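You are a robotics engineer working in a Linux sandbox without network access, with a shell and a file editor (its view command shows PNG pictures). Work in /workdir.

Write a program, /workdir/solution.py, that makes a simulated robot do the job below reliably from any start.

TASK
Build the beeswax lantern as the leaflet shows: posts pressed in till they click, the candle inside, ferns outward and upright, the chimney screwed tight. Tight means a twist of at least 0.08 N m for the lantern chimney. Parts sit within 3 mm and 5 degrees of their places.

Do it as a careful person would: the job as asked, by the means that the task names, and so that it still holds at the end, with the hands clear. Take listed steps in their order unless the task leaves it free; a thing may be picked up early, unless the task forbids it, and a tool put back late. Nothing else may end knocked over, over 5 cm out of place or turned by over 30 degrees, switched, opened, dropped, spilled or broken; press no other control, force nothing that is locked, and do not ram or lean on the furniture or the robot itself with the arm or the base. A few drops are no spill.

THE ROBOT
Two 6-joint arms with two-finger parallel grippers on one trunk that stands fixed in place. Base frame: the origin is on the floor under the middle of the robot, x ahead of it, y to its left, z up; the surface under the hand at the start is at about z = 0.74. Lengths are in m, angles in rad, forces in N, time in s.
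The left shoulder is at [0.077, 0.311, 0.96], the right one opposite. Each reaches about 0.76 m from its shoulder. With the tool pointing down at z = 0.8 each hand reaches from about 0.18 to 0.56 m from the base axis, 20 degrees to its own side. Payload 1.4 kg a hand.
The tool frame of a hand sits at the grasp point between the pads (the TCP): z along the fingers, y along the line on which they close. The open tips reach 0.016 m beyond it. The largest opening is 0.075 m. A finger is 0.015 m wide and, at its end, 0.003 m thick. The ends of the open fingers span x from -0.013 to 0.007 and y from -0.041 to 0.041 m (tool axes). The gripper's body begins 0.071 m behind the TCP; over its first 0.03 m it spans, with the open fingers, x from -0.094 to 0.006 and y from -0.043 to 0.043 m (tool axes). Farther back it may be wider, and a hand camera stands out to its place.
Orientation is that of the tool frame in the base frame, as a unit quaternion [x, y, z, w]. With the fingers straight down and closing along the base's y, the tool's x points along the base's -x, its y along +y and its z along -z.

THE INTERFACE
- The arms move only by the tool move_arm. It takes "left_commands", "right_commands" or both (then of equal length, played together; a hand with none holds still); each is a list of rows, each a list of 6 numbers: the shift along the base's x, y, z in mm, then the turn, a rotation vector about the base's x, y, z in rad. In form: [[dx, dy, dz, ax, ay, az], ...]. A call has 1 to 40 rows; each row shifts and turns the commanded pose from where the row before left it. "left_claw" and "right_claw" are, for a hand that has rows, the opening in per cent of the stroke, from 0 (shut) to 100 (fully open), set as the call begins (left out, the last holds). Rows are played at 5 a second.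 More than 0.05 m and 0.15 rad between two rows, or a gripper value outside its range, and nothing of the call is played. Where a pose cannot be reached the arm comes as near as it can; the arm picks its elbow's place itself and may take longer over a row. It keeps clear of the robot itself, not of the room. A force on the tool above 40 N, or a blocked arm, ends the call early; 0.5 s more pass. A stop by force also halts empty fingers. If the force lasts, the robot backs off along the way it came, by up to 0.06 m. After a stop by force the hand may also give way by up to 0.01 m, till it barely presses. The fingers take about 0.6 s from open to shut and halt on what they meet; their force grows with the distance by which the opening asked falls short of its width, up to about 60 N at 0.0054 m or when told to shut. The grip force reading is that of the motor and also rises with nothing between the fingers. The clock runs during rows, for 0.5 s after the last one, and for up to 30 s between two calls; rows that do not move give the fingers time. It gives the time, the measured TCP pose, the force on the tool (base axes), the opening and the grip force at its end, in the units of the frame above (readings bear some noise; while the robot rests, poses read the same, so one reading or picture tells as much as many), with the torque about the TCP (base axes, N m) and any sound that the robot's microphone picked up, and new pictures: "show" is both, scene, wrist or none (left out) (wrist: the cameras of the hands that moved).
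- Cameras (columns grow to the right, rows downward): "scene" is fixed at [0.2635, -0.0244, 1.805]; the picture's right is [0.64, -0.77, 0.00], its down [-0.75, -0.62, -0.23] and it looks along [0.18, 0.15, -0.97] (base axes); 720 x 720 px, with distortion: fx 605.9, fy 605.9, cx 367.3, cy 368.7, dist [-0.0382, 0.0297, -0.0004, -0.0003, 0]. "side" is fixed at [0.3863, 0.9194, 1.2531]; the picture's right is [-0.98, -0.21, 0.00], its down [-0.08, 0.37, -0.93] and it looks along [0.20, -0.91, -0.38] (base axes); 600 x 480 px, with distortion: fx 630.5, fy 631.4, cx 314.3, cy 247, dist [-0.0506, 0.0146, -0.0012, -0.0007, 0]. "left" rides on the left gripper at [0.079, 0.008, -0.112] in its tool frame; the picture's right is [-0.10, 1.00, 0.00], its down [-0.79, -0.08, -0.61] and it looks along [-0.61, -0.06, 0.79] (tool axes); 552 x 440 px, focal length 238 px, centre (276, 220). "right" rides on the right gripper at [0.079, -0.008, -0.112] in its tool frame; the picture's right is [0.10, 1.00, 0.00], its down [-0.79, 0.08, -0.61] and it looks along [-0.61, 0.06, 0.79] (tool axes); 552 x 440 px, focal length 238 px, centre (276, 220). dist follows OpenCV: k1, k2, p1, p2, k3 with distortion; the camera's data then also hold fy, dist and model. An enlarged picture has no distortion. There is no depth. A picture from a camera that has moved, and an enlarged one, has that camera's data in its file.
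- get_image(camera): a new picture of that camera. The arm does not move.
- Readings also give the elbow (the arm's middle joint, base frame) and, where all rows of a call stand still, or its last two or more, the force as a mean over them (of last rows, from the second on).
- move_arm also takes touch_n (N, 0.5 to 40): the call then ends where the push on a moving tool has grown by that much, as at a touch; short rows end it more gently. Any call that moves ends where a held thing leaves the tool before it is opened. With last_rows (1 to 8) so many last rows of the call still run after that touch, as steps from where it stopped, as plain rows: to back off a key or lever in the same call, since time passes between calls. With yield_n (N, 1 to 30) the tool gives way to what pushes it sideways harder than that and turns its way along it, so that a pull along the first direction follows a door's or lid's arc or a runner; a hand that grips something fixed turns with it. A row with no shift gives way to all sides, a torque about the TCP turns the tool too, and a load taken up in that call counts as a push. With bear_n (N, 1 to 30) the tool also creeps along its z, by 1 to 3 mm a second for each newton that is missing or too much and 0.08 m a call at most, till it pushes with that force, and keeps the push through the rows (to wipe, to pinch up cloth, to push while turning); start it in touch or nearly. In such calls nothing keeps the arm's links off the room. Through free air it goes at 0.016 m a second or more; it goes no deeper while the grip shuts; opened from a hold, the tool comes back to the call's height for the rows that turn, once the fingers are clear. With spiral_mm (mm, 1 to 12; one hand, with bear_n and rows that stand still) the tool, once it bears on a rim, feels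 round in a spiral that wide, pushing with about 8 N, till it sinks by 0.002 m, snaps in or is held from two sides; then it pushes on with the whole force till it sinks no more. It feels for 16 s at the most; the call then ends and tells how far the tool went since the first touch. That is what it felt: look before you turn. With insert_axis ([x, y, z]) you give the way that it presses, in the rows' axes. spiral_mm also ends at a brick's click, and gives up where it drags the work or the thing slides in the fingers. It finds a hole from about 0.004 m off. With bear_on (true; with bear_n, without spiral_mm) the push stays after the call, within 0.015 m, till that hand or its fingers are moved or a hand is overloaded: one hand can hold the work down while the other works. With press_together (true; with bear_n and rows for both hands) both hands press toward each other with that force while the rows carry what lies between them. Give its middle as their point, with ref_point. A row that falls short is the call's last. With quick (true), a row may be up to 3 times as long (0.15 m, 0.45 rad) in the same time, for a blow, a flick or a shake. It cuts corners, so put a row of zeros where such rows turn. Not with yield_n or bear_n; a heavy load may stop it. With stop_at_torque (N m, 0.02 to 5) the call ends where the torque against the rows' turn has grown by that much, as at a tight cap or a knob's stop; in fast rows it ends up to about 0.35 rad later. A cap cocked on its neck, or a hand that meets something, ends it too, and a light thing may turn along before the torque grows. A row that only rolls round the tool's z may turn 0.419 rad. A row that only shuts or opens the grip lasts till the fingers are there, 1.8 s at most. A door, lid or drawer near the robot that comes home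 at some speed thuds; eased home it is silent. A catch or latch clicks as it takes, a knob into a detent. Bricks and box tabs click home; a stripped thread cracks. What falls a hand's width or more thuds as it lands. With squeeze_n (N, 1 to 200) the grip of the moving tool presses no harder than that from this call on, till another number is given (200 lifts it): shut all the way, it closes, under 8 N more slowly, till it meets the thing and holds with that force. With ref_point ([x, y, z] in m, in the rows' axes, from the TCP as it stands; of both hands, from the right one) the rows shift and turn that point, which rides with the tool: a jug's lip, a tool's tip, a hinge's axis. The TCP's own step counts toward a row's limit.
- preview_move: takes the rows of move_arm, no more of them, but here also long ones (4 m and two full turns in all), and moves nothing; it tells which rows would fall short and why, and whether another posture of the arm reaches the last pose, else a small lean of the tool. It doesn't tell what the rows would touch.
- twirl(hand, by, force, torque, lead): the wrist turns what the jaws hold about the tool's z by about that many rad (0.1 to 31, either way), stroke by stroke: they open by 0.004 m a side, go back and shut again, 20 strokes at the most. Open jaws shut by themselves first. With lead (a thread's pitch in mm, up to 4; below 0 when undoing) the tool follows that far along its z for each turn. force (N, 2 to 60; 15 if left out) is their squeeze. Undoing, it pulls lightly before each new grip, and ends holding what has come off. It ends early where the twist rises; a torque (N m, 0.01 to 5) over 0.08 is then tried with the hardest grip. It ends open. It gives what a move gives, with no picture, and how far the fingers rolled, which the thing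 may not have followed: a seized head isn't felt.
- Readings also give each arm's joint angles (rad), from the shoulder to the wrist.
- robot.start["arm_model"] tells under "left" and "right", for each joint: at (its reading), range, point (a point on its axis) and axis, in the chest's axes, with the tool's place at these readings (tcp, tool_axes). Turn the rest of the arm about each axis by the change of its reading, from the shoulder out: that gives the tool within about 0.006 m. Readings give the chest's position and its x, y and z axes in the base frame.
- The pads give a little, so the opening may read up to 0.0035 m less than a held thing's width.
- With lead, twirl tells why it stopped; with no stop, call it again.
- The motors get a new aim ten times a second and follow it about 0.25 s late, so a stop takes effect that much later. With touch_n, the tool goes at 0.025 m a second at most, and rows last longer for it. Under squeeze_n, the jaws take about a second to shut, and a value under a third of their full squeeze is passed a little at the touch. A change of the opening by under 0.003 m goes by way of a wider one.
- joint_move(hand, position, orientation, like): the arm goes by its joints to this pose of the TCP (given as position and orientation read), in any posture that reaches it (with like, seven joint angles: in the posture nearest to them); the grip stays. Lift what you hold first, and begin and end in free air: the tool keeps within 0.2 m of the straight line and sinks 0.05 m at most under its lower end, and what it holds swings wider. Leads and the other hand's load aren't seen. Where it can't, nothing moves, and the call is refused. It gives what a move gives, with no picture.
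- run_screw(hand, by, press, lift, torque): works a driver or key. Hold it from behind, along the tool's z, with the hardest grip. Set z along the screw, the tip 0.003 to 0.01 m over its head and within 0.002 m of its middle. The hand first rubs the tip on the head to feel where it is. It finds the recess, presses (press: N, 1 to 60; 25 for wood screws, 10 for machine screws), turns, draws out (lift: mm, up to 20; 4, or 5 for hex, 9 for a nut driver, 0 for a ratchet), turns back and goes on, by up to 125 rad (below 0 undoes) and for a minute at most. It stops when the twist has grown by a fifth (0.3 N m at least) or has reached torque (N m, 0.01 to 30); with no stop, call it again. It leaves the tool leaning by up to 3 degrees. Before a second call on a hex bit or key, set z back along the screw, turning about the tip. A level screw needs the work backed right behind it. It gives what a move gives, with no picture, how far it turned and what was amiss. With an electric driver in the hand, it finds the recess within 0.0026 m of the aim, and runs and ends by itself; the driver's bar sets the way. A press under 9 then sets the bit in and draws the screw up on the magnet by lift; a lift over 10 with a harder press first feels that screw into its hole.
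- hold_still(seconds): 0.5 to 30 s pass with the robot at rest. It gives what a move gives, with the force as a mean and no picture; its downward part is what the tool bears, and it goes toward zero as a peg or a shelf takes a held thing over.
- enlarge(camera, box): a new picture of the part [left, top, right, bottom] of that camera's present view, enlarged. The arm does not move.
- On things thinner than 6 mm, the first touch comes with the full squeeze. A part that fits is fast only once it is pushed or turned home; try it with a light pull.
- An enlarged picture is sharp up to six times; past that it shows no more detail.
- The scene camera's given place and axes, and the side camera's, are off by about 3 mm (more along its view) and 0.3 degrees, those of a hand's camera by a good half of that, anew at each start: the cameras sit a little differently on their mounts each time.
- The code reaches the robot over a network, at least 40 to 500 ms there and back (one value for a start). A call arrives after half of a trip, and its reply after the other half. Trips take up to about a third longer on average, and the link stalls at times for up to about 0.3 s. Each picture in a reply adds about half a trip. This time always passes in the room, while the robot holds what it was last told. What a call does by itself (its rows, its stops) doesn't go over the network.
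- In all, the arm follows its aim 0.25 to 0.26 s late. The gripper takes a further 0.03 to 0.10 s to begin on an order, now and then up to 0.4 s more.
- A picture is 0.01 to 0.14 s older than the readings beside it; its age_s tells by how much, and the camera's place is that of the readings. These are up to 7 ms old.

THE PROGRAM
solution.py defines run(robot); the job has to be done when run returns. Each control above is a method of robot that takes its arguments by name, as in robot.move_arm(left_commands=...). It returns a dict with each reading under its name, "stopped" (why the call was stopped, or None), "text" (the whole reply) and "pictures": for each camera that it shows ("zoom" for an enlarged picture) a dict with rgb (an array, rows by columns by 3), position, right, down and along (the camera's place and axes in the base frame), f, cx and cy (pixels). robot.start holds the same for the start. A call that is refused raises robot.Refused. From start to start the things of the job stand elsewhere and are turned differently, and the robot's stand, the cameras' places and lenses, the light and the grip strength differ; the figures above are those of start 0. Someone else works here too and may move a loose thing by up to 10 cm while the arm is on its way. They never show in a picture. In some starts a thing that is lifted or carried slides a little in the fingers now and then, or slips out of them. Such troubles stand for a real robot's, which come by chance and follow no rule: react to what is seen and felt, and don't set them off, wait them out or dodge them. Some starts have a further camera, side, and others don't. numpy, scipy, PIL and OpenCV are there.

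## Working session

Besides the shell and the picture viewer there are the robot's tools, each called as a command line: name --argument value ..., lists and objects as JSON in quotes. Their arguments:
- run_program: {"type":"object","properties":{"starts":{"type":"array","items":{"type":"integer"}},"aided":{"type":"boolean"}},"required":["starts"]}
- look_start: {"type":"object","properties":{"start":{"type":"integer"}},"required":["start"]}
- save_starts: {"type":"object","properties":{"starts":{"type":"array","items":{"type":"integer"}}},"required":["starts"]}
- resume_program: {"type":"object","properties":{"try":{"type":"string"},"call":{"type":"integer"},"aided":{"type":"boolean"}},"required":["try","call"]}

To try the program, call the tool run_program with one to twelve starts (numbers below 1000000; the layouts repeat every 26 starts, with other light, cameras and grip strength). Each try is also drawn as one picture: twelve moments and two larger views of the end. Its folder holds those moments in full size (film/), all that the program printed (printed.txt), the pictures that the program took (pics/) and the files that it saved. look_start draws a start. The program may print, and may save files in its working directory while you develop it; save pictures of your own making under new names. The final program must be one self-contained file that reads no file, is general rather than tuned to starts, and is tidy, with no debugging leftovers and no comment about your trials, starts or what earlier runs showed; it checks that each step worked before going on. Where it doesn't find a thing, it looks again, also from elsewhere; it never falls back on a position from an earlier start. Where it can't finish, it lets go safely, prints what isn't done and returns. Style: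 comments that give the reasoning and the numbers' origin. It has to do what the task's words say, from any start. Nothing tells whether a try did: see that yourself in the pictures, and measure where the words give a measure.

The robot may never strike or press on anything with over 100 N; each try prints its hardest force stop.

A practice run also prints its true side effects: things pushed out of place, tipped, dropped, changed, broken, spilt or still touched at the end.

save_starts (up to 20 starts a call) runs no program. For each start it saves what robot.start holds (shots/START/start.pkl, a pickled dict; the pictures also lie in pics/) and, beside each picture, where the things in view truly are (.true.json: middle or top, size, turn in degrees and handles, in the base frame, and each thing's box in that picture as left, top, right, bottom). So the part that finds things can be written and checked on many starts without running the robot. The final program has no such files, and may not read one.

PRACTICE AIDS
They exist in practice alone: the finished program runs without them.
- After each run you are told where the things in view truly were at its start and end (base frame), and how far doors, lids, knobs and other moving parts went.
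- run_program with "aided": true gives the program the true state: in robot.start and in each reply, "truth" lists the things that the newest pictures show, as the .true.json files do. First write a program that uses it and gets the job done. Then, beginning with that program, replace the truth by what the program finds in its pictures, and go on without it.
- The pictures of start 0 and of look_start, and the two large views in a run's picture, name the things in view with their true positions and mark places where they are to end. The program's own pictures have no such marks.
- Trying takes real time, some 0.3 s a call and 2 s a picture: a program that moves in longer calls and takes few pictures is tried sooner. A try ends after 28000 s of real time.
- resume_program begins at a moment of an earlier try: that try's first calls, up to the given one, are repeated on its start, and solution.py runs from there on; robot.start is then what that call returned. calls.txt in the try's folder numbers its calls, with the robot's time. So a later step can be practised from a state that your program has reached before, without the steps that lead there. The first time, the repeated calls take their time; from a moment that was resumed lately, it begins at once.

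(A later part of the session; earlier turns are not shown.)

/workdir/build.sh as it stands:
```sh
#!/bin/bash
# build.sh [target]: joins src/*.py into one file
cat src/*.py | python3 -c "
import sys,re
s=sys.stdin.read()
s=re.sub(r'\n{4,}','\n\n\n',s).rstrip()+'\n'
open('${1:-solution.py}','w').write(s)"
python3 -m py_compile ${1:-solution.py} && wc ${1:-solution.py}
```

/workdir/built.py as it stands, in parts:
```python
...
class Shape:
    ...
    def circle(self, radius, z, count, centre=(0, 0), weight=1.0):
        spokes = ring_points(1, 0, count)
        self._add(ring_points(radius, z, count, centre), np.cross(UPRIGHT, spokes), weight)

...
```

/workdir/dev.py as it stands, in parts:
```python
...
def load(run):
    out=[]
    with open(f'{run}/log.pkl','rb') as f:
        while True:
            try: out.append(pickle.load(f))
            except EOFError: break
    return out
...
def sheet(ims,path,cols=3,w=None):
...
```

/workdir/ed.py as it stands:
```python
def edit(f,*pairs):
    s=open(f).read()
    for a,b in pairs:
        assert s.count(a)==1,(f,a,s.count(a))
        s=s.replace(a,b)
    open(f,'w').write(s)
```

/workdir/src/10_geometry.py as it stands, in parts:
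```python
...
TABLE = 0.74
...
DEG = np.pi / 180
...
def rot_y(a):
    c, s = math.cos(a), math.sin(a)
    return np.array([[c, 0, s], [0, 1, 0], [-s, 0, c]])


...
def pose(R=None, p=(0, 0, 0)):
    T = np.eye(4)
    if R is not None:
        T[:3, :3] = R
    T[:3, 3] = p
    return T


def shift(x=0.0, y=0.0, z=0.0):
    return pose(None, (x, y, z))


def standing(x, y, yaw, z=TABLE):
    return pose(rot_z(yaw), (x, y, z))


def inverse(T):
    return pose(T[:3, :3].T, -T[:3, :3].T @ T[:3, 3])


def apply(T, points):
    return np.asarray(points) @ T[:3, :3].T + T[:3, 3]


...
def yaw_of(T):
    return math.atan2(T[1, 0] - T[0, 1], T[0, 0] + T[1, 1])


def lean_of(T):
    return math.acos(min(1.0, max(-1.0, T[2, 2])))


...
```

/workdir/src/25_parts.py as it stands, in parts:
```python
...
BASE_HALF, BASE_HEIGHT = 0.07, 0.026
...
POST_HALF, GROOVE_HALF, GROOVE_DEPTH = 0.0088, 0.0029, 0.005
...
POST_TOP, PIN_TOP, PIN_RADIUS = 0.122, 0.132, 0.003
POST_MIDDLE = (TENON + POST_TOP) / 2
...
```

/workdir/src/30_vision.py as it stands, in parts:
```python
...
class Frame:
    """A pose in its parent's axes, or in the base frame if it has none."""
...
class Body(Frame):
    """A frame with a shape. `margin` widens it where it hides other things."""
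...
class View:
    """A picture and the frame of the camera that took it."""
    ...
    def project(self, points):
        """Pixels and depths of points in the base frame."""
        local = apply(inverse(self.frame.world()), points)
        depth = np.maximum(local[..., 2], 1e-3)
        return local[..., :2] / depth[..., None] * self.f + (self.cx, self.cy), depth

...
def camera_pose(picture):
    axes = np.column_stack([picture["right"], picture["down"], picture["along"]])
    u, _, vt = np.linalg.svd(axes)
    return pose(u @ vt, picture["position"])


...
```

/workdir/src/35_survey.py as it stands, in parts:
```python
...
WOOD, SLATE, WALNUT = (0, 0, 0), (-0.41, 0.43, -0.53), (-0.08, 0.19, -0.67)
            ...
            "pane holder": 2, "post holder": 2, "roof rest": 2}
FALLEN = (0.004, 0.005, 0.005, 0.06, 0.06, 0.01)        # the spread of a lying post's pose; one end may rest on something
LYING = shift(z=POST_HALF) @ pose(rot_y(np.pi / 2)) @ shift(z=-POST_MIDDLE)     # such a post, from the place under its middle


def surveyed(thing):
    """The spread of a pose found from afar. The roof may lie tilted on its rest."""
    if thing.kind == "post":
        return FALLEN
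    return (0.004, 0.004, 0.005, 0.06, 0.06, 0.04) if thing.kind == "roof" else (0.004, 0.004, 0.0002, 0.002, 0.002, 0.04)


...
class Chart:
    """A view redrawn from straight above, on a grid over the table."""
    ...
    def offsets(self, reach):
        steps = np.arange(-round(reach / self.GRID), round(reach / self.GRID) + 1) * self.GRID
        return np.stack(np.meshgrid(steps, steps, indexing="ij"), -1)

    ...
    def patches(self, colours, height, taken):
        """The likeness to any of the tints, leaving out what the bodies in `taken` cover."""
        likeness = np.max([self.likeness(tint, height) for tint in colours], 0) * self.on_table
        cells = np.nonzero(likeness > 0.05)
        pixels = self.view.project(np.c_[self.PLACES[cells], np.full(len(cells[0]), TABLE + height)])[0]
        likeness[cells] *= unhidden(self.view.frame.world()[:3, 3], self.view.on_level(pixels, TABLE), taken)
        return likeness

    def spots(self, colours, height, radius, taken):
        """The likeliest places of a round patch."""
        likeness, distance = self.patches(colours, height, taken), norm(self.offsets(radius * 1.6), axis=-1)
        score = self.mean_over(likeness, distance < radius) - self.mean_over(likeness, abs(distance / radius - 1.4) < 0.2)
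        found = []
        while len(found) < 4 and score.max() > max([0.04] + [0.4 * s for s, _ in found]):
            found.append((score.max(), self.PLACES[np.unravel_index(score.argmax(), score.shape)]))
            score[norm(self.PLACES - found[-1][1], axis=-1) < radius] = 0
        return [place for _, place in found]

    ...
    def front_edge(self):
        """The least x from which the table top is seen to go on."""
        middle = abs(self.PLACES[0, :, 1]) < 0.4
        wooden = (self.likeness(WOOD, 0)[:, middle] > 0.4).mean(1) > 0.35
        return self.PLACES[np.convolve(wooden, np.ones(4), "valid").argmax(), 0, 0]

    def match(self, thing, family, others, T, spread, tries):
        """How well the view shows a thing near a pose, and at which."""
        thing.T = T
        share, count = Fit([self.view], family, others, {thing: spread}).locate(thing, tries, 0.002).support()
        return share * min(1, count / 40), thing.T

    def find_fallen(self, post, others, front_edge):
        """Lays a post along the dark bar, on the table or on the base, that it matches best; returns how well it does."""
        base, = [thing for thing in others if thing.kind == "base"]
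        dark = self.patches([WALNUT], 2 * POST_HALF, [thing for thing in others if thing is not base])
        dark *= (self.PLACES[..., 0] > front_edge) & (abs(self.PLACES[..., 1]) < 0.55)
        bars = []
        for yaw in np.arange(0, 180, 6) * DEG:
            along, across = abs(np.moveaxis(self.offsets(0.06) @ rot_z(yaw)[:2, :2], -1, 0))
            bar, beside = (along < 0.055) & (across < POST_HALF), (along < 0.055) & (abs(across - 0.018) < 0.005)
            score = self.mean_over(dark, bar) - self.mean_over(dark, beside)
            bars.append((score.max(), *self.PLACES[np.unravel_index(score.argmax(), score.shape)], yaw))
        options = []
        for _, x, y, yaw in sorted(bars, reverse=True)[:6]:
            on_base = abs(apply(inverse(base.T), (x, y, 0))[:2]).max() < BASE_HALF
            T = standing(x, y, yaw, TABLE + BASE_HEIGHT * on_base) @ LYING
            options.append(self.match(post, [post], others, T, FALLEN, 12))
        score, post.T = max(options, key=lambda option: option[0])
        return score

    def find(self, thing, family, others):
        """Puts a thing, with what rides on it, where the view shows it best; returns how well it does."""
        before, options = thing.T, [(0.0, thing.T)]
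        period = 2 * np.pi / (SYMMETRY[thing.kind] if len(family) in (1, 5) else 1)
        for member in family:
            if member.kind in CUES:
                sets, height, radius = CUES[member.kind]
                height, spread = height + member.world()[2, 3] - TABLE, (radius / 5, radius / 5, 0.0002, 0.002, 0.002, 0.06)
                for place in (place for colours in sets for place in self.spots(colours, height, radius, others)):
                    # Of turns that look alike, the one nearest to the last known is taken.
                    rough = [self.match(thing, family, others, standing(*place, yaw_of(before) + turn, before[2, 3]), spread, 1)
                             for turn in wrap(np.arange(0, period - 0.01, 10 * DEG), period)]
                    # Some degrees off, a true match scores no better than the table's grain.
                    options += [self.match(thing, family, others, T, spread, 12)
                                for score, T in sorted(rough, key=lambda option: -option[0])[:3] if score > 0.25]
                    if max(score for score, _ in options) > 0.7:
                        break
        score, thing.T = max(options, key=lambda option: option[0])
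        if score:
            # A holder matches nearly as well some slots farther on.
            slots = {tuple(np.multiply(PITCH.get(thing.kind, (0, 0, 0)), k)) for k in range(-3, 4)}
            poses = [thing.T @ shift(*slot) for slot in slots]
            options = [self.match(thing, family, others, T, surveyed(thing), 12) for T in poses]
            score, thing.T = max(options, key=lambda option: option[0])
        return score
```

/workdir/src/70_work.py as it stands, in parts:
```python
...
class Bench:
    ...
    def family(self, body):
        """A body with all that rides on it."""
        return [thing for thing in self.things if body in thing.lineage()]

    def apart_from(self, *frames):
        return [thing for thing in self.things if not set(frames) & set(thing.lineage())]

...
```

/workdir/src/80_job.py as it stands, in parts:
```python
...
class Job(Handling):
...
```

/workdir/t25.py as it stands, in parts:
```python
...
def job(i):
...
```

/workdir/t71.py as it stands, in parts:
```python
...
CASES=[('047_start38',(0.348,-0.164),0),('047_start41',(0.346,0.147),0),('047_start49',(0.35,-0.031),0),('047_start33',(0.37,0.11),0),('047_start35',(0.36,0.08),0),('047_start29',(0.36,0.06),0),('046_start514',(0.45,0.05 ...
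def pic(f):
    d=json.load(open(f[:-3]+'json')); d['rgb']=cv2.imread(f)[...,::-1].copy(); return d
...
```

```bash
cd /workdir; cat src/40_hand.py; cat e47.py; cat t71.py; cat t72.py; cat traced.py
```

```text
# ---------------------------------------------------------------------------
# A hand: where it truly is, and how to move it finely
# ---------------------------------------------------------------------------
class Trouble(Exception):
    """A step did not work."""


class Calibration:
    """A Kalman filter on what sets the true hand apart from its readings.

    The state holds six joint offsets, the shift and tilt of the arm's foot,
    four joints' give under their load, a shift at the tool, and a small rest
    that holds only near the present posture.
    """
    SPREAD = np.array([0.003, 0.008, 0.008, 0.035, 0.03, 0.03] + [0.01, 0.01, 0.007] + [0.011] * 3
                      + [0.0006, 0.0006, 0.003, 0.003] + [0.0015] * 3 + [0.0008] * 3 + [0.003] * 3)
    GIVE = np.array([0.0007, 0.0003, 0.003, 0.002])     # rad per N m at joints 2 to 5
    PLAY = np.array([0.0023, 0, 0, 0, 0.0008, 0.0005])  # joints whose weight does not take up their play

    def __init__(self, name):
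        self.name = name
        self.state = np.zeros(len(self.SPREAD))
        self.state[12:16] = self.GIVE
        self.doubt = np.diag(self.SPREAD ** 2)
        self.slack = np.zeros(6)

    def terms(self, q):
        T, points, axes = chain(self.name, q)
        back = T[:3, :3].T
        J = block_diag(back, back) @ jacobian(self.name, q)
        masses = [(1.2, (points[1] + points[2]) / 2, 2), (1.2, (points[2] + points[3]) / 2, 3),
                  (0.85, points[4], 5), (0.7, apply(T, (-0.04, 0, -0.11)), 6)]
        load = [sum(np.cross(at - points[j], (0, 0, -9.81 * kg)) @ axes[j] for kg, at, joints in masses if joints > j)
                for j in range(1, 5)]
        lever = np.cross(np.eye(3), T[:3, 3] - (0.42, 0.1 * SIDE[self.name], 0.85)).T
        foot = np.block([[back, back @ lever], [np.zeros((3, 3)), back]])
        return np.hstack([J, foot, J[:, 1:5] * load, np.eye(6)[:, :3], np.eye(6)]), J

    def slack_after(self, turn):
        return np.clip(self.slack - turn, -self.PLAY, self.PLAY)

    def moved(self, turn):
        """The joints turned: the play is taken up, and the local rest fades."""
        self.slack = self.slack_after(turn)
        stays = math.exp(-norm(turn) / 0.5)
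        self.state[-6:] *= stays
        self.doubt[-6:] *= stays
        self.doubt[:, -6:] *= stays
        self.doubt[-6:, -6:] += np.diag(self.SPREAD[-6:] ** 2) * (1 - stays ** 2)

    def error(self, q, slack):
        X, J = self.terms(q)
        return X @ self.state + J @ slack

    def spread(self, q):
        X = self.terms(q)[0]
        return X @ self.doubt @ X.T

    def learn(self, q, error, doubt):
        """Takes over an error measured by a fit that began from this filter's own guess."""
        self.doubt[-6:, -6:] += np.diag(self.SPREAD[-6:] ** 2) * 0.2
        X = self.terms(q)[0]
        S = X @ self.doubt @ X.T
        gain = self.doubt @ X.T @ np.linalg.inv(S)
        self.state += gain @ (error - self.error(q, self.slack))
        self.doubt -= gain @ (S - doubt) @ gain.T


class Hand(Body):
    """A hand as a body at its true pose, with its readings and its command."""
    margin = 0.002
    # The joints' stiffness (N m/rad: torque over deflection in the readings), how far
    # friction holds each behind its command, and how much that lag scatters (rad).
    STIFFNESS = np.array([80.0, 80.0, 80.0, 10.0, 10.0, 10.0])
    LAG = np.array([0.003, 0.0105, 0.0055, 0.0035, 0.0047, 0.004])
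    JERK = np.array([0.0015, 0.003, 0.0023, 0.002, 0.0017, 0.002])

    def __init__(self, robot, name):
        super().__init__("hand", np.eye(4), shape=PALM)
        self.robot, self.name = robot, name
        self.calibration = Calibration(name)
        self.q = None
        self.held = self.grip = None        # the part in the fingers, and how it is held
        self.clicked = False
        self.note(robot.start)
        self.regain_command()
        self.misplaced = []
        # The camera's place on the hand, as its data give it.
        turn = {"left": (-0.4958, -0.5467, 1.6017), "right": (-0.5336, -0.4831, 1.4159)}[name]
        self.mount = pose(rotation(turn), (0.079, 0.0077 * SIDE[name], -0.1123))
        self.camera = Frame(self.mount, self)

    def find_camera(self):
        """The camera truly sits a few mm off its given place; the open fingers in its picture show where."""
        self.wait(1, claw=FULL_OPENING)
        views = [self.view(), self.view(apply(self.T, OPEN_FINGERS.points))]
        spread = (0.0015, 0.0015, 0.0025, 0.003, 0.003, 0.003)
        fit = Fit(views, [Body("hand", np.eye(4), self, OPEN_FINGERS)], [], {self.camera: spread}).locate(self.camera)
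        if fit.support()[0] < 0.6:
            fit.undo()

    def note(self, reply):
        self.reply = reply
        self.opening = reply[self.name + "_gripper_width"]
        self.shape = gripper_shape(self.opening)
        self.force = np.array(reply[self.name + "_wrist_force"])
        # A post snaps into its socket and pops out of it.
        heard = " ".join(line for line in reply["text"].splitlines() if line.startswith("heard"))
        self.clicked = "snap" in heard or self.clicked and "pop" not in heard
        # The joint angles are the finest reading of the pose; the third of the seven is a dummy.
        self.note_joints(np.delete(reply[self.name + "_joint angles"], 2))

    def note_joints(self, q):
        if self.q is not None:
            self.calibration.moved(q - self.q)
        self.q, self.read = q, forward(self.name, q)
        self.T = self.read @ nudge(self.calibration.error(q, self.calibration.slack))

    def hold(self, thing, grip):
        thing.attach(self)
        self.held, self.grip, self.clicked = thing, grip, False

    def release(self):
        thing, self.held = self.held, None
        if thing:
            thing.attach(None)
        return thing

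    def spread(self):
        return self.calibration.spread(self.q)

    def learn(self, fit):
        self.calibration.learn(self.q, step_of(inverse(self.read) @ self.T), fit.doubt(self))

    def joints_for(self, T):
        """What the joints will read when the hand is truly at T, and the reach to spare."""
        read = T
        for _ in range(2):
            q = solve_joints(self.name, read)[0]
            read = T @ inverse(nudge(self.calibration.error(q, self.calibration.slack_after(q - self.q))))
        return solve_joints(self.name, read)

    def joint_high(self):
        """The joints' upper ends as they read.

        Joint 4 meets its stop early by its offset, and the readings go wrong when it is pressed
        against it. The offset counts twice, as the filter puts a share of it on other terms.
        """
        return JOINT_HIGH - np.eye(6)[3] * 2 * max(0.0, self.calibration.state[3])

    def ease(self, q, spare):
        """How far joint angles lie inside the arm's range, in rad; 0.1 m of spare reach counts as 1 rad."""
        return min((q - JOINT_LOW).min(), (self.joint_high() - q).min(), spare * 10)

    def joints_near(self, T):
        """Joint angles for a true pose; where the arm is too short for it, the hand leans outward about its TCP."""
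        across = rot_z(bearing(self.name, T[:3, 3]))[:, 1]
        for lean in np.arange(0, 0.2, 0.005):
            q, spare = self.joints_for(pose(rotation(-lean * across) @ T[:3, :3], T[:3, 3]))
            if q[3] < self.joint_high()[3] - 0.015 and spare > 0.002:
                break
        return np.minimum(within_range(self.name, q), self.joint_high())

    def view(self, points=None, least=100):
        """A picture from this hand's camera: all of it, or enlarged round the points."""
        if points is None:
            picture = self.robot.get_image(camera=self.name)["pictures"][self.name]
        else:
            local = apply(inverse(self.camera.world()), points)
            pixels = local[:, :2] / np.maximum(local[:, 2:], 0.02) * 238 + (276, 220)
            picture = zoom(self.robot, self.name, pixels, (552, 440), least)
        # The camera's data carry the readings to a further decimal, apart from a constant shift.
        C = camera_pose(picture)
        self.misplaced.append(C[:3, 3] - (self.read @ self.mount)[:3, 3])
        C[:3, 3] -= np.mean(self.misplaced, 0)
        self.note_joints(solve_joints(self.name, C @ inverse(self.mount))[0])
        return View(picture, self.camera)

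    def play(self, path, claw=None, **options):
        """Plays commanded joint angles, one set a row; False if the call was stopped."""
        rows = [self.command]
        for B in [forward(self.name, within_range(self.name, q)) for q in path]:
            distance, angle = gap(rows[-1], B)
            # A row may span 0.05 m and 0.15 rad at the most.
            count, A = max(1, math.ceil(max(distance / 0.045, angle / 0.14))), rows[-1]
            rows += [between(A, B, (k + 1) / count) for k in range(count)]
        for first in range(1, len(rows), 40):
            call = {self.name + "_commands": [self.row_to(T) for T in rows[first:first + 40]], **options}
            if claw is not None:
                call[self.name + "_claw"] = float(np.clip(claw / FULL_OPENING * 100, 0, 100))
            try:
                self.note(self.robot.move_arm(**call))
            except self.robot.Refused as refusal:
                self.regain_command()
                raise Trouble("a move was refused: %s" % refusal)
            halted = self.reply["stopped"] or "out of reach" in self.reply["text"]
            if halted:
                self.regain_command()
                if "other arm" in self.reply["text"]:
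                    raise Trouble("the arms are in each other's way")
            if self.held and self.grip.width and self.opening < EMPTY:
                thing = self.release()
                thing.T = settled(thing)
                raise Trouble("the %s slipped out of the fingers" % thing.kind)
            if halted:
                return False
        return True

    def row_to(self, T):
        """The next row. The robot counts in tenths of a mm, so the command is kept as it is rounded."""
        way = (T[:3, 3] - self.command[:3, 3]).round(4)
        turn = rotation_vector(T[:3, :3] @ self.command[:3, :3].T).round(4)
        self.command = pose(rotation(turn) @ self.command[:3, :3], self.command[:3, 3] + way)
        return [*(way * 1000).tolist(), *turn.tolist()]

    def regain_command(self):
        """Rows add to the last command, which no reading tells; a move to a given pose sets it anew."""
        reply, self.command = self.reply, self.read
        try:
            self.note(self.robot.joint_move(hand=self.name, position=self.read[:3, 3].tolist(),
                                            orientation=Rotation.from_matrix(self.read[:3, :3]).as_quat().tolist(),
                                            like=np.insert(self.q, 2, 0).tolist()))
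        except self.robot.Refused:
            pass    # The robot puts the command of a stopped call close to the measured pose.
        self.reply = reply

    def aim(self):
        return solve_joints(self.name, self.command)[0]

    def wait(self, rows=2, **options):
        return self.play([self.aim()] * rows, **options)

    def follow(self, path, **options):
        """Goes through joint angles, with each joint's command ahead by its friction's lag."""
        path = np.array([self.q] + list(path))
        lead, rows = np.clip(self.aim() - self.q, -self.LAG, self.LAG), []
        for step, q in zip(np.diff(path, axis=0), path[1:]):
            # A joint that hardly moves keeps its lead; one that moves needs all of it.
            lead = np.clip(lead + step * 6, -self.LAG, self.LAG)
            rows.append(q + lead)
        return self.play(rows + rows[-1:], **options)

    def glide(self, T, step=0.006, **options):
        """A straight move to a true pose, by `step` m a row."""
        distance, angle = gap(self.T, T)
        count = max(1, math.ceil(max(distance, angle * 0.2) / step))
        return self.follow([self.joints_near(between(self.T, T, (k + 1) / count)) for k in range(count)], **options)

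    def steer(self, frame, goal, tolerance, tries=10):
        """Brings a frame that rides with the hand to within `tolerance` (goal's axes) of a pose.

        Each joint that is moved lands a little at random, so only those are moved
        whose gain is worth more than their scatter.
        """
        scale = block_diag(goal[:3, :3].T, goal[:3, :3].T) / np.array(tolerance)[:, None]
        for attempt in range(tries + 1):
            now = frame.world()
            error = scale @ np.concatenate([goal[:3, 3] - now[:3, 3], rotation_vector(goal[:3, :3] @ now[:3, :3].T)])
            if abs(error).max() < 1 or attempt == tries:
                break
            J = jacobian(self.name, self.q)
            J[:3] += np.cross(J[3:].T, now[:3, 3] - self.read[:3, 3]).T
            J = scale @ J
            scatter = norm(J, axis=0) ** 2 * self.JERK ** 2
            options = []
            for used in itertools.product((0, 1), repeat=6):
                if any(used):
                    A = J * used
                    turn = np.linalg.solve(A.T @ A + np.eye(6) * 400, A.T @ error)
                    options.append((norm(A @ turn - error) ** 2 + 0.5 * scatter @ used, turn))
            turn = min(options, key=lambda option: option[0])[1]
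            way, lead = np.sign(turn), self.aim() - self.q
            # A joint that sticks though it has its usual lead keeps what it has.
            lead = np.where(way == 0, lead * 0.5, way * np.maximum(self.LAG, way * lead))
            if not self.play([self.q + turn + lead] * 2):
                return False
        return abs(error).max() < 1

    def yielding(self, q, force, point, torque=0.0):
        """The command that presses with `force` at a point (base frame) while the joints stay at q."""
        T = forward(self.name, q)
        wrench = np.concatenate([force, np.cross(point - T[:3, 3], force) + torque])
        return q + jacobian(self.name, q).T @ wrench / self.STIFFNESS


import sys; sys.path.insert(0,'/workdir')
from aid import *
OPT['draw']=False
S=start_number()
HOW={33:0.45,20:0.8,38:0.85,40:'quit',35:0.6,29:0.7,41:0.5,49:0.75}[S]
N=[0]
ins=Job.insert
def insert(s,hand,seat,mouth,tol,clear):
    N[0]+=1
    if HOW=='quit': raise Trouble('induced')
    if N[0]==1:
        goal=up(seat.world(),mouth+clear)@inverse(hand.held.T)
        s.travel(hand,between(hand.T,goal,HOW))
        print('INDUCED DROP',(hand.held.world()[:3,3]*1000).round(),flush=True)
        hand.wait(4,claw=0.07); hand.glide(up(hand.T,0.06)); hand.wait(5,claw=0.0)
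    return ins(s,hand,seat,mouth,tol,clear)
Handling.insert=insert
trace()
def run(robot): devrun(robot,only=(0,2,3))
from aid import *
import glob,json
CASES=[('047_start38',(0.348,-0.164),0),('047_start41',(0.346,0.147),0),('047_start49',(0.35,-0.031),0),('047_start33',(0.37,0.11),0),('047_start35',(0.36,0.08),0),('047_start29',(0.36,0.06),0),('046_start514',(0.45,0.05),0),('047_start20',(0.519,-0.096),-1),('044_start476',(0.699,-0.116),-1)]
def pic(f):
    d=json.load(open(f[:-3]+'json')); d['rgb']=cv2.imread(f)[...,::-1].copy(); return d
def scenes(run): return sorted(glob.glob('runs/%s/pics/*_scene.png'%run))
if __name__=='__main__':
  ims=[]
  for run,xy,k in CASES:
    fs=scenes(run); print(run,[f.split('/')[-1][:3] for f in fs])
from t71 import *
ims=[]
for (run,xy,k),n in zip(CASES,(98,122,104,95,128,100,199,54,354)):
    p=pic('runs/%s/pics/%03d_scene.png'%(run,n)); v=View(p,Frame(camera_pose(p)))
    u=v.project(np.array([[*xy,.76]]))[0][0].astype(int)
    im=cv2.resize(np.pad(p['rgb'],((90,90),(90,90),(0,0)))[u[1]:u[1]+180,u[0]:u[0]+180,::-1],(400,400),interpolation=cv2.INTER_CUBIC); cv2.putText(im,run,(5,20),0,.6,(0,0,255),2); ims.append(im)
sheet(ims,'v/a.jpg',3)
import sys; sys.path.insert(0,'/workdir')
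from aid import *
OPT['draw']=False
trace()
def run(robot): devrun(robot)
```

```bash
cd /workdir; grep -l "slipped out" runs/*/out.txt runs/*/printed.txt 2>/dev/null | while read f; do echo "$f: $(grep -m1 -o 'the [a-z]* slipped out' $f) $(grep -c 'slipped out' $f)"; done; grep -n -B8 -m1 "base is not where" runs/047_start33/out.txt | cut -c1-170; sed -n '/def support/,/^    def /p' src/30_vision.py; sed -n '/def locate/,/^    def /p' src/30_vision.py; grep -n "^POST_\|^CANDLE_\|^TENON\|^PIN_" src/25_parts.py
```

```text
runs/030_start160/out.txt: the base slipped out 8
runs/030_start176/out.txt: the base slipped out 4
runs/033_start160/out.txt: the base slipped out 2
runs/034_start212/out.txt: the base slipped out 2
runs/034_start227/out.txt: the base slipped out 2
runs/035_start33/out.txt: the post slipped out 3
runs/035_start35/out.txt: the post slipped out 3
runs/035_start49/out.txt: the candle slipped out 3
runs/040_start276/out.txt: the pane slipped out 4
runs/040_start384/out.txt: the base slipped out 4
runs/046_start494/out.txt: the base slipped out 2
runs/046_start509/out.txt: the roof slipped out 4
runs/046_start514/out.txt: the post slipped out 4
runs/047_start20/out.txt: the candle slipped out 3
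runs/047_start29/out.txt: the post slipped out 3
runs/047_start33/out.txt: the post slipped out 3
runs/047_start35/out.txt: the post slipped out 3
runs/047_start38/out.txt: the post slipped out 3
runs/047_start41/out.txt: the post slipped out 3
runs/047_start49/out.txt: the post slipped out 3
224-          #135 l  [ 342.5 -108.8  902.7] lag [ -1 -10 -13  19   8   7] F [0.7 0.2 2.5] w 0.0167 58.7 
225-        > vantage(right,[ 342 -122  766],.,.,.,0.75) #136
226-          > travel(right,[ 205 -127  988]) #136
227-            #137 r claw 0.075 [ 204.9 -126.7  990. ] lag [  2   7 -10   7  -1   1] F [0.4 2.1 1.3] w 0.0751 0.0 
228-          = True
229-        > sight(left,.,0.012) #138
230-          fit 22 locate base 0.67/241 | hand [2.1, 3.3, 0.3, 12.9, 1.3, -8.6] base [1.9, 0.5, -0.0, -1.8, 4.6, 13.6]
231-          fit 23 locate base 0.00/0 | 
232:          !! TROUBLE the base is not where it was
    def support(self, bodies=None, level=False):
        """The share of the expected edge points (or of those on level edges) that were found, and their number."""
        hits = total = 0.0
        for edges in self.sets:
            if edges.body in (bodies or self.bodies):
                weights = edges.weights * (1 - level * abs(edges.tangents[:, 2]))
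                hits += (weights * edges.strength * edges.close()).sum()
                total += weights.sum()
        return hits / max(total, 1e-9), total

    def seek(self, frame, bodies, tries, grain):
    def locate(self, frame, tries=30, grain=0.001):
        """Seeks a frame, refines from its present pose and from each likely one, and keeps the best outcome."""
        before = [f.T for f in self.frames]
        moving = [b for b in self.bodies if (frame in b.lineage()) != (frame in self.views[0].frame.lineage())]
        outcomes = []
        for guess in [frame.T] * (tries > 1) + self.seek(frame, moving, tries, grain):
            for f, T in zip(self.frames, before):
                f.T = T
            frame.T = guess
            share, count = self.refine().support(moving)
            outcomes.append((share * count, self.sets, self.information, [f.T for f in self.frames]))
        _, self.sets, self.information, poses = max(outcomes, key=lambda outcome: outcome[0])
        for f, T in zip(self.frames, poses):
            f.T = T
        for edges in self.sets:
            edges.place()
        return self


7:POST_HALF, GROOVE_HALF, GROOVE_DEPTH = 0.0088, 0.0029, 0.005
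8:TENON_HALF, TENON = 0.0058, 0.012
9:POST_TOP, PIN_TOP, PIN_RADIUS = 0.122, 0.132, 0.003
10:POST_MIDDLE = (TENON + POST_TOP) / 2
14:CANDLE_RADIUS, CANDLE_HEIGHT = 0.022, 0.05
```

View /workdir/v/a.jpg

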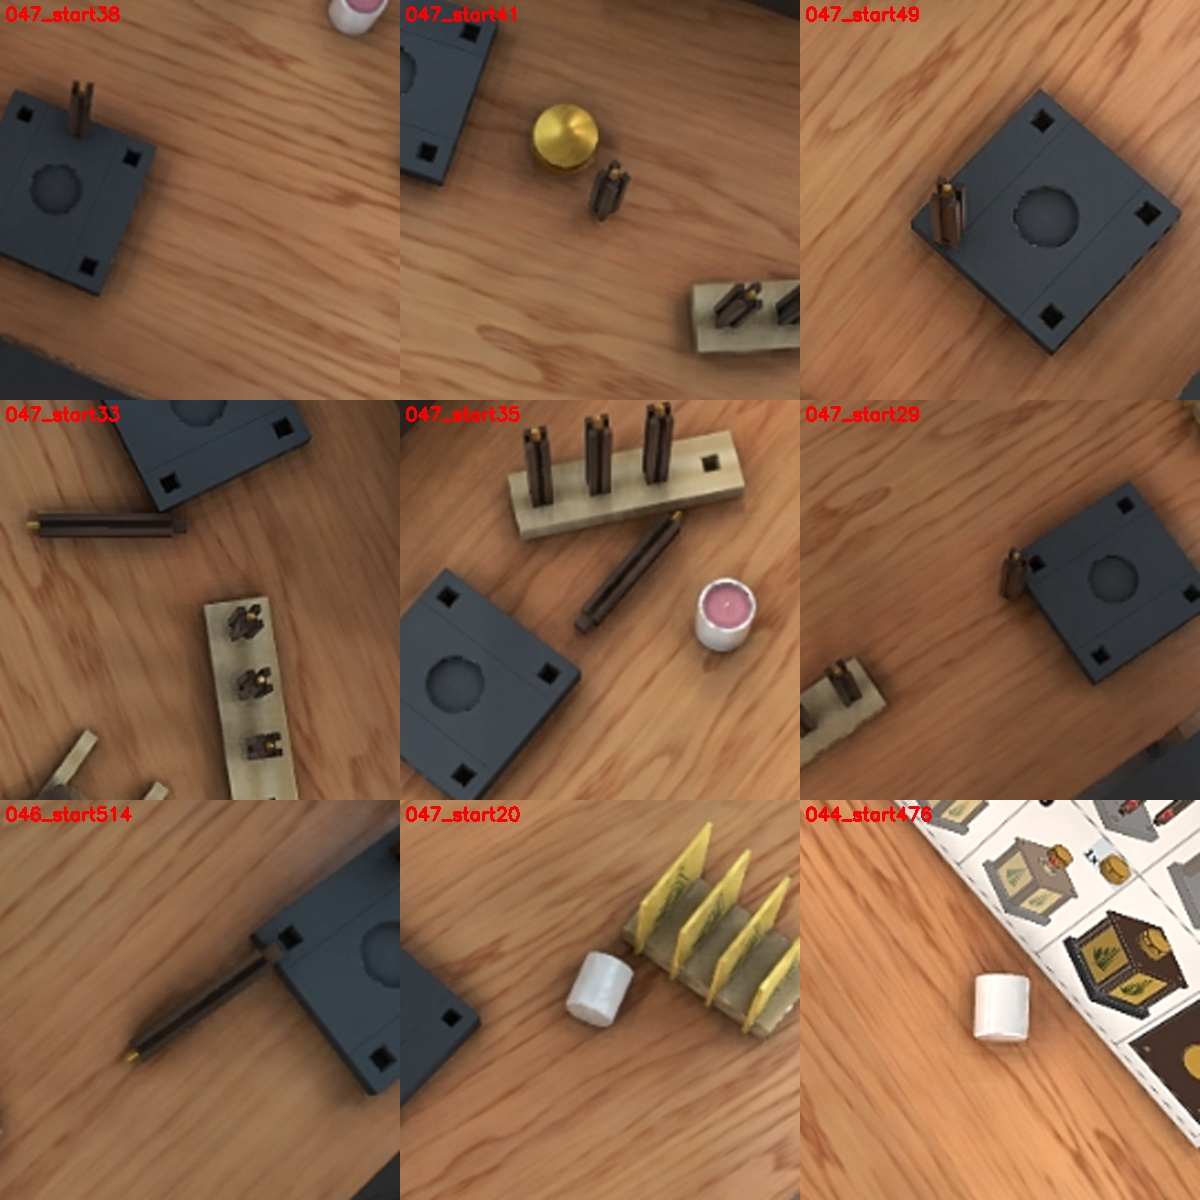

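```bash
cd /workdir; cat > /tmp/e.py <<'E'
from ed import edit
edit('src/35_survey.py',
('''FALLEN = (0.004, 0.005, 0.005, 0.06, 0.06, 0.01)        # the spread of a lying post's pose; one end may rest on something
LYING = shift(z=POST_HALF) @ pose(rot_y(np.pi / 2)) @ shift(z=-POST_MIDDLE)     # such a post, from the place under its middle
''','''LYING = shift(z=POST_HALF) @ pose(rot_y(np.pi / 2)) @ shift(z=-POST_MIDDLE)     # a fallen post, from the place under its middle
'''),
('''    """The spread of a pose found from afar. The roof may lie tilted on its rest."""
    if thing.kind == "post":
        return FALLEN
''','''    """The spread of a pose found from afar. What has fallen over may lie on something, and the roof tilted on its rest."""
    if lean_of(thing.T) > 1:
        return 0.004, 0.005, 0.005, 0.06, 0.06, 0.01
'''),
('''        """Lays a post along the dark bar, on the table or on the base, that it matches best; returns how well it does."""
        base, = [thing for thing in others if thing.kind == "base"]
        dark = self.patches([WALNUT], 2 * POST_HALF, [thing for thing in others if thing is not base])
        dark *= (self.PLACES[..., 0] > front_edge) & (abs(self.PLACES[..., 1]) < 0.55)
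        bars = []
''','''        """The poses, lying or standing, on the table or on the base, in which the view shows a post; the best first."""
        base, = [thing for thing in others if thing.kind == "base"]
        within = (self.PLACES[..., 0] > front_edge) & (abs(self.PLACES[..., 1]) < 0.55)
        dark, *higher = (self.patches([WALNUT], height, [thing for thing in others if thing is not base]) * within
                         for height in np.linspace(2 * POST_HALF, POST_TOP, 5))

        def resting(x, y, yaw):
            return standing(x, y, yaw, TABLE + BASE_HEIGHT * (abs(apply(inverse(base.T), (x, y, 0))[:2]).max() < BASE_HALF))

        bars = []
'''),
('''        options = []
        for _, x, y, yaw in sorted(bars, reverse=True)[:6]:
            on_base = abs(apply(inverse(base.T), (x, y, 0))[:2]).max() < BASE_HALF
            T = standing(x, y, yaw, TABLE + BASE_HEIGHT * on_base) @ LYING
            options.append(self.match(post, [post], others, T, FALLEN, 12))
        score, post.T = max(options, key=lambda option: option[0])
        return score
''','''        lying = [resting(*bar[1:]) @ LYING for bar in sorted(bars, reverse=True)[:6]]
        # One that stands is dark at every height.
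        upright = [resting(*place, yaw * DEG) for place in self.peaks(np.min(higher, 0), POST_HALF) for yaw in range(0, 90, 15)]
        found = []
        for poses in filter(None, (lying, upright)):
            options = [self.match(post, [post], others, post.T, surveyed(post), 12) for post.T in poses]
            found.append(max(options, key=lambda option: option[0]))
        return [(score, T) for score, T in sorted(found, key=lambda option: -option[0])]
'''),
('''    def spots(self, colours, height, radius, taken):
        """The likeliest places of a round patch."""
        likeness, distance = self.patches(colours, height, taken), norm(self.offsets(radius * 1.6), axis=-1)
''','''    def peaks(self, likeness, radius):
        """The likeliest places of a round patch."""
        distance = norm(self.offsets(radius * 1.6), axis=-1)
'''),
('self.spots(colours, height, radius, others)','self.peaks(self.patches(colours, height, others), radius)'))
E
PYTHONPATH=. python /tmp/e.py; ./build.sh; cat t25.py | head -40; cat > t73.py <<'E'
from t71 import *
from t25 import job
for (run,xy,k),n in list(zip(CASES,(98,122,104,95,128,100,199,54,354)))[:7]:
    J=job(int(run.split('start')[1])%26)
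    p=pic('runs/%s/pics/%03d_scene.png'%(run,n)); ch=Chart(View(p,Frame(camera_pose(p))))
    for t in J.things:
        if t.kind in('base','candle','chimney'): ch.find(t,J.family(t),J.apart_from(t))
    post=Body('post',np.eye(4)); t0=time.time()
    r=ch.find_fallen(post,J.things,ch.front_edge())
    print(run,xy,[(round(s,2),'lying' if lean_of(T)>1 else 'up',(apply(T,(0,0,.066))*1000).round(),round(yaw_of(T)/DEG)) for s,T in r],round(time.time()-t0,1),flush=True)
E
sed -i '1a import time' t73.py; timeout 500 python t73.py
```

```text
  2459  15121 122800 solution.py
"""offline feasibility"""
from aid import *
import sys
class Fake:
    class Refused(Exception): pass
    def joint_move(s,**k): raise s.Refused()
    def __init__(s,i): s.start=pickle.load(open('/workdir/shots/%d/start.pkl'%i,'rb')); s.n=0
def job(i):
    i,off=i%1000,i//1000
    j=Job(Fake(i)); d={}
    for k in (i%26+26,i%26):
        for x in s2.truth(k): d[NAMES.get(x['name'],x['name'])]=x
    for t in j.things:
        if t.kind in CUES and t.kind in d:
            x=d[t.kind]; t.T=standing(*x['centre'][:2],x['yaw']*DEG,x['centre'][2]-x['size'][2]/2)
    for h in j.hands: h.calibration.state[3]=off/1000
    p=j.robot.start['pictures']['scene']; c=Chart(View(p,Frame(camera_pose(p)))); j.front_edge=c.front_edge(); j.things.append(Body('leaflet',c.leaflet()))
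    return j
def tilt(g): return np.degrees(np.arccos(-g.tool[2,2]))
def say(r): return 'inf' if r[0]==np.inf else '%.1f%s%d'%(r[0],r[1].name[0],round(tilt(r[2])))
EYE=os.environ.get('EYE')
if __name__=='__main__':
  for i in map(int,sys.argv[1:]):
    t0=time.time(); j=job(i); out='%2d '%i
    goal,way,inway=j.site(); out+='site %.2f %.2f %s|'%(*goal[:2,3],[t.kind for t in inway] or '')
    for t in inway:
        r=j.choose(t,GRIPS[t.kind],j.free_spots(t,[Body('base',T) for T in way]),0.03); out+=' aside '+say(r)
        if len(r)>1: t.T=r[4].T
    out+=' drag '+'/'.join(say(j.hold_for(j.base,GRIPS['base'],between(j.base.T,goal,p))) for p in (1,.6,.3))
    j.base.T=goal
    def mount(part,seats,mouth,tol,forces,clear=0.028):
        global out
        r=j.choose(part,GRIPS[part.kind],seats,mouth+clear); out+=' '+say(r)
        if r[0]>AWKWARD and part.kind in CUES:
            a=j.choose(part,GRIPS[part.kind],j.free_spots(part),0.03); out+='>'+say(a)
            if len(a)>1:
                part.T=a[4].T; r=j.choose(part,GRIPS[part.kind],seats,mouth+clear); out+='>'+say(r)
        seat=r[4] if len(r)>1 else seats[0]
        if len(r)>1 and EYE:
            h=r[1]; par,T0=part.parent,part.T; part.parent,part.T,h.held=h,inverse(r[2].tool),part; h.opening=r[2].width; h.shape=gripper_shape(h.opening)
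047_start38 (0.348, -0.164) [(np.float64(0.81), 'up', array([367., -38., 832.]), 16), (np.float64(0.48), 'lying', array([377., -36., 747.]), 88)] 1.7
047_start41 (0.346, 0.147) [(np.float64(0.62), 'up', array([ 532., -257.,  806.]), -2), (np.float64(0.51), 'lying', array([ 520., -294.,  751.]), 83)] 2.7
047_start49 (0.35, -0.031) [(np.float64(0.83), 'up', array([360.,  16., 832.]), 15), (np.float64(0.27), 'lying', array([555., 188., 747.]), 13)] 2.4
047_start33 (0.37, 0.11) [(np.float64(0.72), 'lying', array([418.,  22., 751.]), 157), (np.float64(0.31), 'up', array([378.,  44., 806.]), 45)] 2.3
047_start35 (0.36, 0.08) [(np.float64(0.67), 'lying', array([359., 119., 751.]), 89), (np.float64(0.12), 'up', array([ 549., -340.,  806.]), 0)] 2.5
047_start29 (0.36, 0.06) [(np.float64(0.97), 'lying', array([255., -46., 749.]), 89), (np.float64(0.57), 'up', array([364.,  46., 806.]), 30)] 2.4
046_start514 (0.45, 0.05) [(np.float64(0.75), 'lying', array([448.,  51., 748.]), 83), (np.float64(0.37), 'up', array([ 438., -118.,  806.]), 15)] 2.7
```

```bash
cd /workdir; grep -n "FALLEN" src/*.py; sed -n '/def find_fallen/,/def find(/p' src/35_survey.py; for r in 047_start41 047_start29 047_start38; do ls runs/$r | tr '\n' ' '; grep -i "post\|base" runs/$r/printed.txt | tail -4 | cut -c1-200; done
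```

```text
src/80_job.py:171:        hand, post.doubt = self.nearest_hand(post), FALLEN
src/80_job.py:175:            options.append((-Fit(views, [post], self.screens(), {post: FALLEN}).refine().support()[0], post.T))
src/80_job.py:179:        post.T, post.doubt, post.slot, post.seat = cheapest(options)[1], FALLEN, None, None
    def find_fallen(self, post, others, front_edge):
        """The poses, lying or standing, on the table or on the base, in which the view shows a post; the best first."""
        base, = [thing for thing in others if thing.kind == "base"]
        within = (self.PLACES[..., 0] > front_edge) & (abs(self.PLACES[..., 1]) < 0.55)
        dark, *higher = (self.patches([WALNUT], height, [thing for thing in others if thing is not base]) * within
                         for height in np.linspace(2 * POST_HALF, POST_TOP, 5))

        def resting(x, y, yaw):
            return standing(x, y, yaw, TABLE + BASE_HEIGHT * (abs(apply(inverse(base.T), (x, y, 0))[:2]).max() < BASE_HALF))

        bars = []
        for yaw in np.arange(0, 180, 6) * DEG:
            along, across = abs(np.moveaxis(self.offsets(0.06) @ rot_z(yaw)[:2, :2], -1, 0))
            bar, beside = (along < 0.055) & (across < POST_HALF), (along < 0.055) & (abs(across - 0.018) < 0.005)
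            score = self.mean_over(dark, bar) - self.mean_over(dark, beside)
            bars.append((score.max(), *self.PLACES[np.unravel_index(score.argmax(), score.shape)], yaw))
        lying = [resting(*bar[1:]) @ LYING for bar in sorted(bars, reverse=True)[:6]]
        # One that stands is dark at every height.
        upright = [resting(*place, yaw * DEG) for place in self.peaks(np.min(higher, 0), POST_HALF) for yaw in range(0, 90, 15)]
        found = []
        for poses in filter(None, (lying, upright)):
            options = [self.match(post, [post], others, post.T, surveyed(post), 12) for post.T in poses]
            found.append(max(options, key=lambda option: option[0]))
        return [(score, T) for score, T in sorted(found, key=lambda option: -option[0])]

    def find(self, thing, family, others):
calls.txt film film.png fit001.pkl fit002.pkl fit003.pkl fit004.pkl fit005.pkl fit006.pkl fit007.pkl fit008.pkl fit009.pkl fit010.pkl fit011.pkl fit012.pkl fit013.pkl fit014.pkl fit015.pkl fit016.pkl fit017.pkl fit018.pkl fit019.pkl fit020.pkl fit021.pkl fit022.pkl fit023.pkl fit024.pkl fit025.pkl fit026.pkl fit027.pkl fit028.pkl fit029.pkl fit030.pkl fit031.pkl fit032.pkl fit033.pkl fit034.pkl fit035.pkl fit036.pkl fit037.pkl fit038.pkl fit039.pkl fit040.pkl fit041.pkl fit042.pkl fit043.pkl fit044.pkl fit045.pkl fit046.pkl fit047.pkl fit048.pkl fit049.pkl fit050.pkl fit051.pkl fit052.pkl fit053.pkl fit054.pkl fit055.pkl fit056.pkl fit057.pkl fit058.pkl fit059.pkl fit060.pkl fit061.pkl fit062.pkl fit063.pkl fit064.pkl fit065.pkl fit066.pkl fit067.pkl log.pkl out.txt pics printed.txt solution.py state_2.pkl state_3.pkl GAVE UP mount_post a post has fallen where the hands can't take it up
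calls.txt film film.png fit001.pkl fit002.pkl fit003.pkl fit004.pkl fit005.pkl fit006.pkl fit007.pkl fit008.pkl fit009.pkl fit010.pkl fit011.pkl fit012.pkl fit013.pkl fit014.pkl fit015.pkl fit016.pkl fit017.pkl fit018.pkl fit019.pkl fit020.pkl fit021.pkl fit022.pkl fit023.pkl fit024.pkl fit025.pkl fit026.pkl fit027.pkl fit028.pkl fit029.pkl fit030.pkl fit031.pkl fit032.pkl fit033.pkl fit034.pkl fit035.pkl fit036.pkl fit037.pkl fit038.pkl fit039.pkl fit040.pkl fit041.pkl fit042.pkl fit043.pkl fit044.pkl fit045.pkl fit046.pkl fit047.pkl fit048.pkl fit049.pkl fit050.pkl fit051.pkl fit052.pkl fit053.pkl fit054.pkl log.pkl out.txt pics printed.txt solution.py state_2.pkl state_3.pkl calls.txt film film.png fit001.pkl fit002.pkl fit003.pkl fit004.pkl fit005.pkl fit006.pkl fit007.pkl fit008.pkl fit009.pkl fit010.pkl fit011.pkl fit012.pkl fit013.pkl fit014.pkl fit015.pkl fit016.pkl fit017.pkl fit018.pkl fit019.pkl fit020.pkl fit021.pkl fit022.pkl fit023.pkl fit024.pkl fit025.pkl fit026.pkl fit027.pkl fit028.pkl fit029.pkl fit030.pkl fit031.pkl fit032.pkl fit033.pkl fit034.pkl fit035.pkl fit036.pkl fit037.pkl fit038.pkl fit039.pkl fit040.pkl fit041.pkl fit042.pkl fit043.pkl fit044.pkl fit045.pkl fit046.pkl fit047.pkl fit048.pkl fit049.pkl fit050.pkl fit051.pkl fit052.pkl fit053.pkl fit054.pkl fit055.pkl fit056.pkl fit057.pkl fit058.pkl fit059.pkl fit060.pkl fit061.pkl fit062.pkl fit063.pkl fit064.pkl fit065.pkl fit066.pkl fit067.pkl fit068.pkl log.pkl out.txt pics printed.txt solution.py state_2.pkl state_3.pkl GAVE UP mount_post the post is not where it was
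```

```bash
cd /workdir; grep -n "state_" -B6 -A3 aid.py | head -50; python - <<'E'
from t71 import *
ims=[]
for run,n,pts in (('047_start41',122,[(.532,-.257,.8)]),('047_start29',100,[(.255,-.046,.75),(.364,.046,.8)])):
    p=pic('runs/%s/pics/%03d_scene.png'%(run,n)); v=View(p,Frame(camera_pose(p))); im=p['rgb'][...,::-1].copy()
    for u in v.project(np.array(pts))[0].astype(int): cv2.circle(im,tuple(map(int,u)),25,(0,0,255),1)
    ims.append(cv2.resize(im,(600,600)))
sheet(ims,'v/b.jpg',2)
E
```

```text
16-        th.append(Body('pane',shift(0,(k-1.5)*0.04,0.006),bench.all('pane holder')[0]))
17-def extra(r): return [l for l in r['text'].split('\n') if not any(l.startswith(k) for k in('left_','right_','chest','t:','stops so far','left joints','right joints'))]
18-def rep(h,tag=''):
19-    print('  '*DEPTH[0]+'#%d'%h.robot.n,h.name[0],tag,(h.T[:3,3]*1000).round(1),'lag',((h.q-h.aim())*1000).round().astype(int),'F',h.force,'w',h.opening,h.reply[h.name+'_grip_force'],extra(h.reply) or '',flush=True)
20-COUNT=[0]; DEPTH=[0]; OPT=dict(draw=True,dump=True,mute=0)
21-def _hand_state(s): return {k:v for k,v in s.__dict__.items() if k not in('robot','reply')}
22:Hand.__getstate__=_hand_state
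23-def _view_state(s): return dict(s.__dict__,maps={},image=s.image.round().clip(0,255).astype(np.uint8))
24-def _view_set(s,d): s.__dict__.update(d,image=d['image'].astype(np.float32))
25:View.__getstate__=_view_state; View.__setstate__=_view_set
26-def draw(fit,tag='',scale=1.6):
27-    COUNT[0]+=1
28-    if OPT['draw']: sheet([overlay(v,fit,scale) for v in fit.views],'fit%03d.jpg'%COUNT[0],2)
--
95-        finally: ins[0]-=1
96-        if s.robot.n>n: print('  '*DEPTH[0]+'steer',r,s.robot.n-n,off(frame.world(),goal))
97-        return r
98-    Hand.play=p; Hand.steer=st
99-def checkpoint(job,name):
100-    h=job.hands[0]; h.wait(1)
101:    pickle.dump({k:v for k,v in job.__dict__.items() if k!='robot'},open('state_%s.pkl'%name,'wb')); print('CHECKPOINT',name,job.robot.n,time.strftime('%H:%M:%S'),flush=True)
102-def restore(robot,path):
103-    job=Job.__new__(Job); job.__dict__.update(pickle.load(open('/workdir/runs/'+path,'rb'))); job.robot=robot; job.__dict__.setdefault('lookout',None)
104-    for h in job.hands:
```

View /workdir/v/b.jpg

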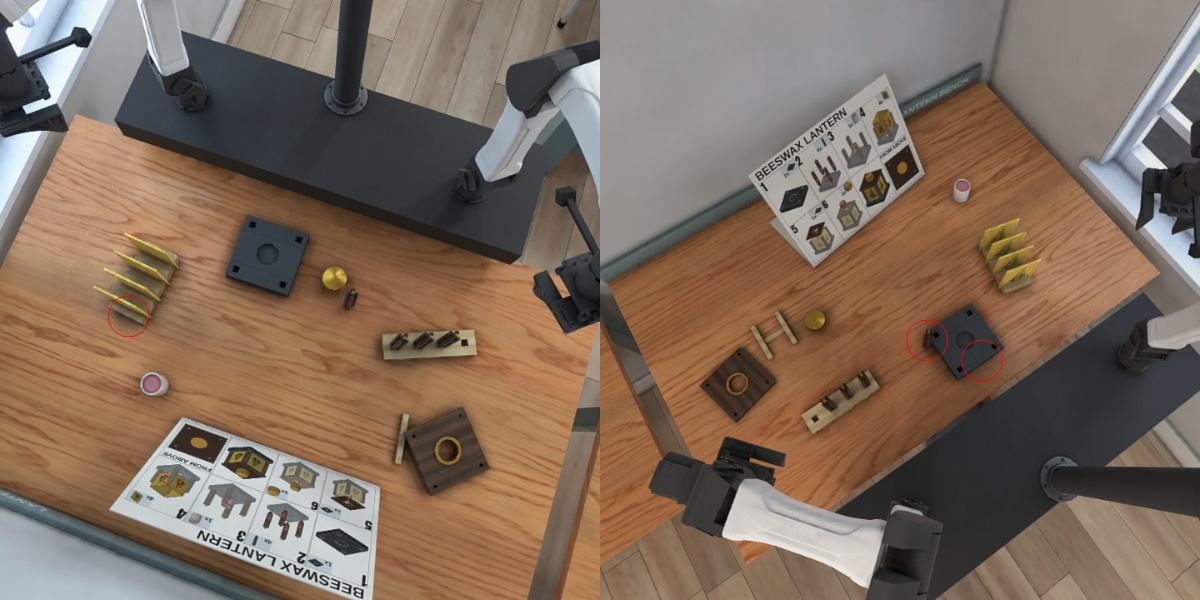

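```bash
cd /workdir; ls runs/046_start514/state* | tr '\n' ' '; cat > t73.py <<'E'
from t71 import *
import time
def world(run,k=-1):
    J=Job.__new__(Job); f=sorted(glob.glob('runs/%s/state_*.pkl'%run),key=lambda f:int(f.split('_')[-1][:-4]))[k]
    J.__dict__.update(pickle.load(open(f,'rb'))); return J
if __name__=='__main__':
  for (run,xy,k),n in list(zip(CASES,(98,122,104,95,128,100,199,54,354)))[:7]:
    J=world(run)
    p=pic('runs/%s/pics/%03d_scene.png'%(run,n)); ch=Chart(View(p,Frame(camera_pose(p))))
    J.things=[t for t in J.things if not (t.kind=='post' and (t.parent is None or t in J.mounted and '047' in run))]
    for t in J.things:
        if t.kind in('base',): ch.find(t,J.family(t),J.apart_from(t))
    post=Body('post',np.eye(4)); t0=time.time()
    r=ch.find_fallen(post,J.things,ch.front_edge())
    print(run,xy,[(round(float(s),2),'lying' if lean_of(T)>1 else 'up',(apply(T,(0,0,.066))*1000).round(),round(yaw_of(T)/DEG)) for s,T in r],round(time.time()-t0,1),flush=True)
E
timeout 500 python t73.py
```

```text
runs/046_start514/state_1.pkl runs/046_start514/state_2.pkl runs/046_start514/state_3.pkl runs/046_start514/state_4.pkl 047_start38 (0.348, -0.164) [(0.81, 'up', array([367., -38., 832.]), 16), (0.48, 'lying', array([377., -36., 747.]), 88)] 1.8
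047_start41 (0.346, 0.147) [(0.64, 'up', array([ 531., -263.,  806.]), -2), (0.27, 'lying', array([ 533., -296.,  750.]), 96)] 2.7
047_start49 (0.35, -0.031) [(0.91, 'lying', array([253., -52., 749.]), 86), (0.83, 'up', array([360.,  16., 832.]), 15)] 2.5
047_start33 (0.37, 0.11) [(0.72, 'lying', array([418.,  22., 751.]), 157), (0.31, 'up', array([378.,  44., 806.]), 45)] 2.4
047_start35 (0.36, 0.08) [(0.7, 'lying', array([360., 117., 752.]), 90), (0.23, 'up', array([ 534., -348.,  806.]), 15)] 2.3
047_start29 (0.36, 0.06) [(0.97, 'lying', array([255., -46., 749.]), 89), (0.57, 'up', array([364.,  46., 806.]), 30)] 2.2
046_start514 (0.45, 0.05) [(0.75, 'lying', array([448.,  51., 748.]), 83), (0.37, 'up', array([ 438., -118.,  806.]), 15)] 2.2
```

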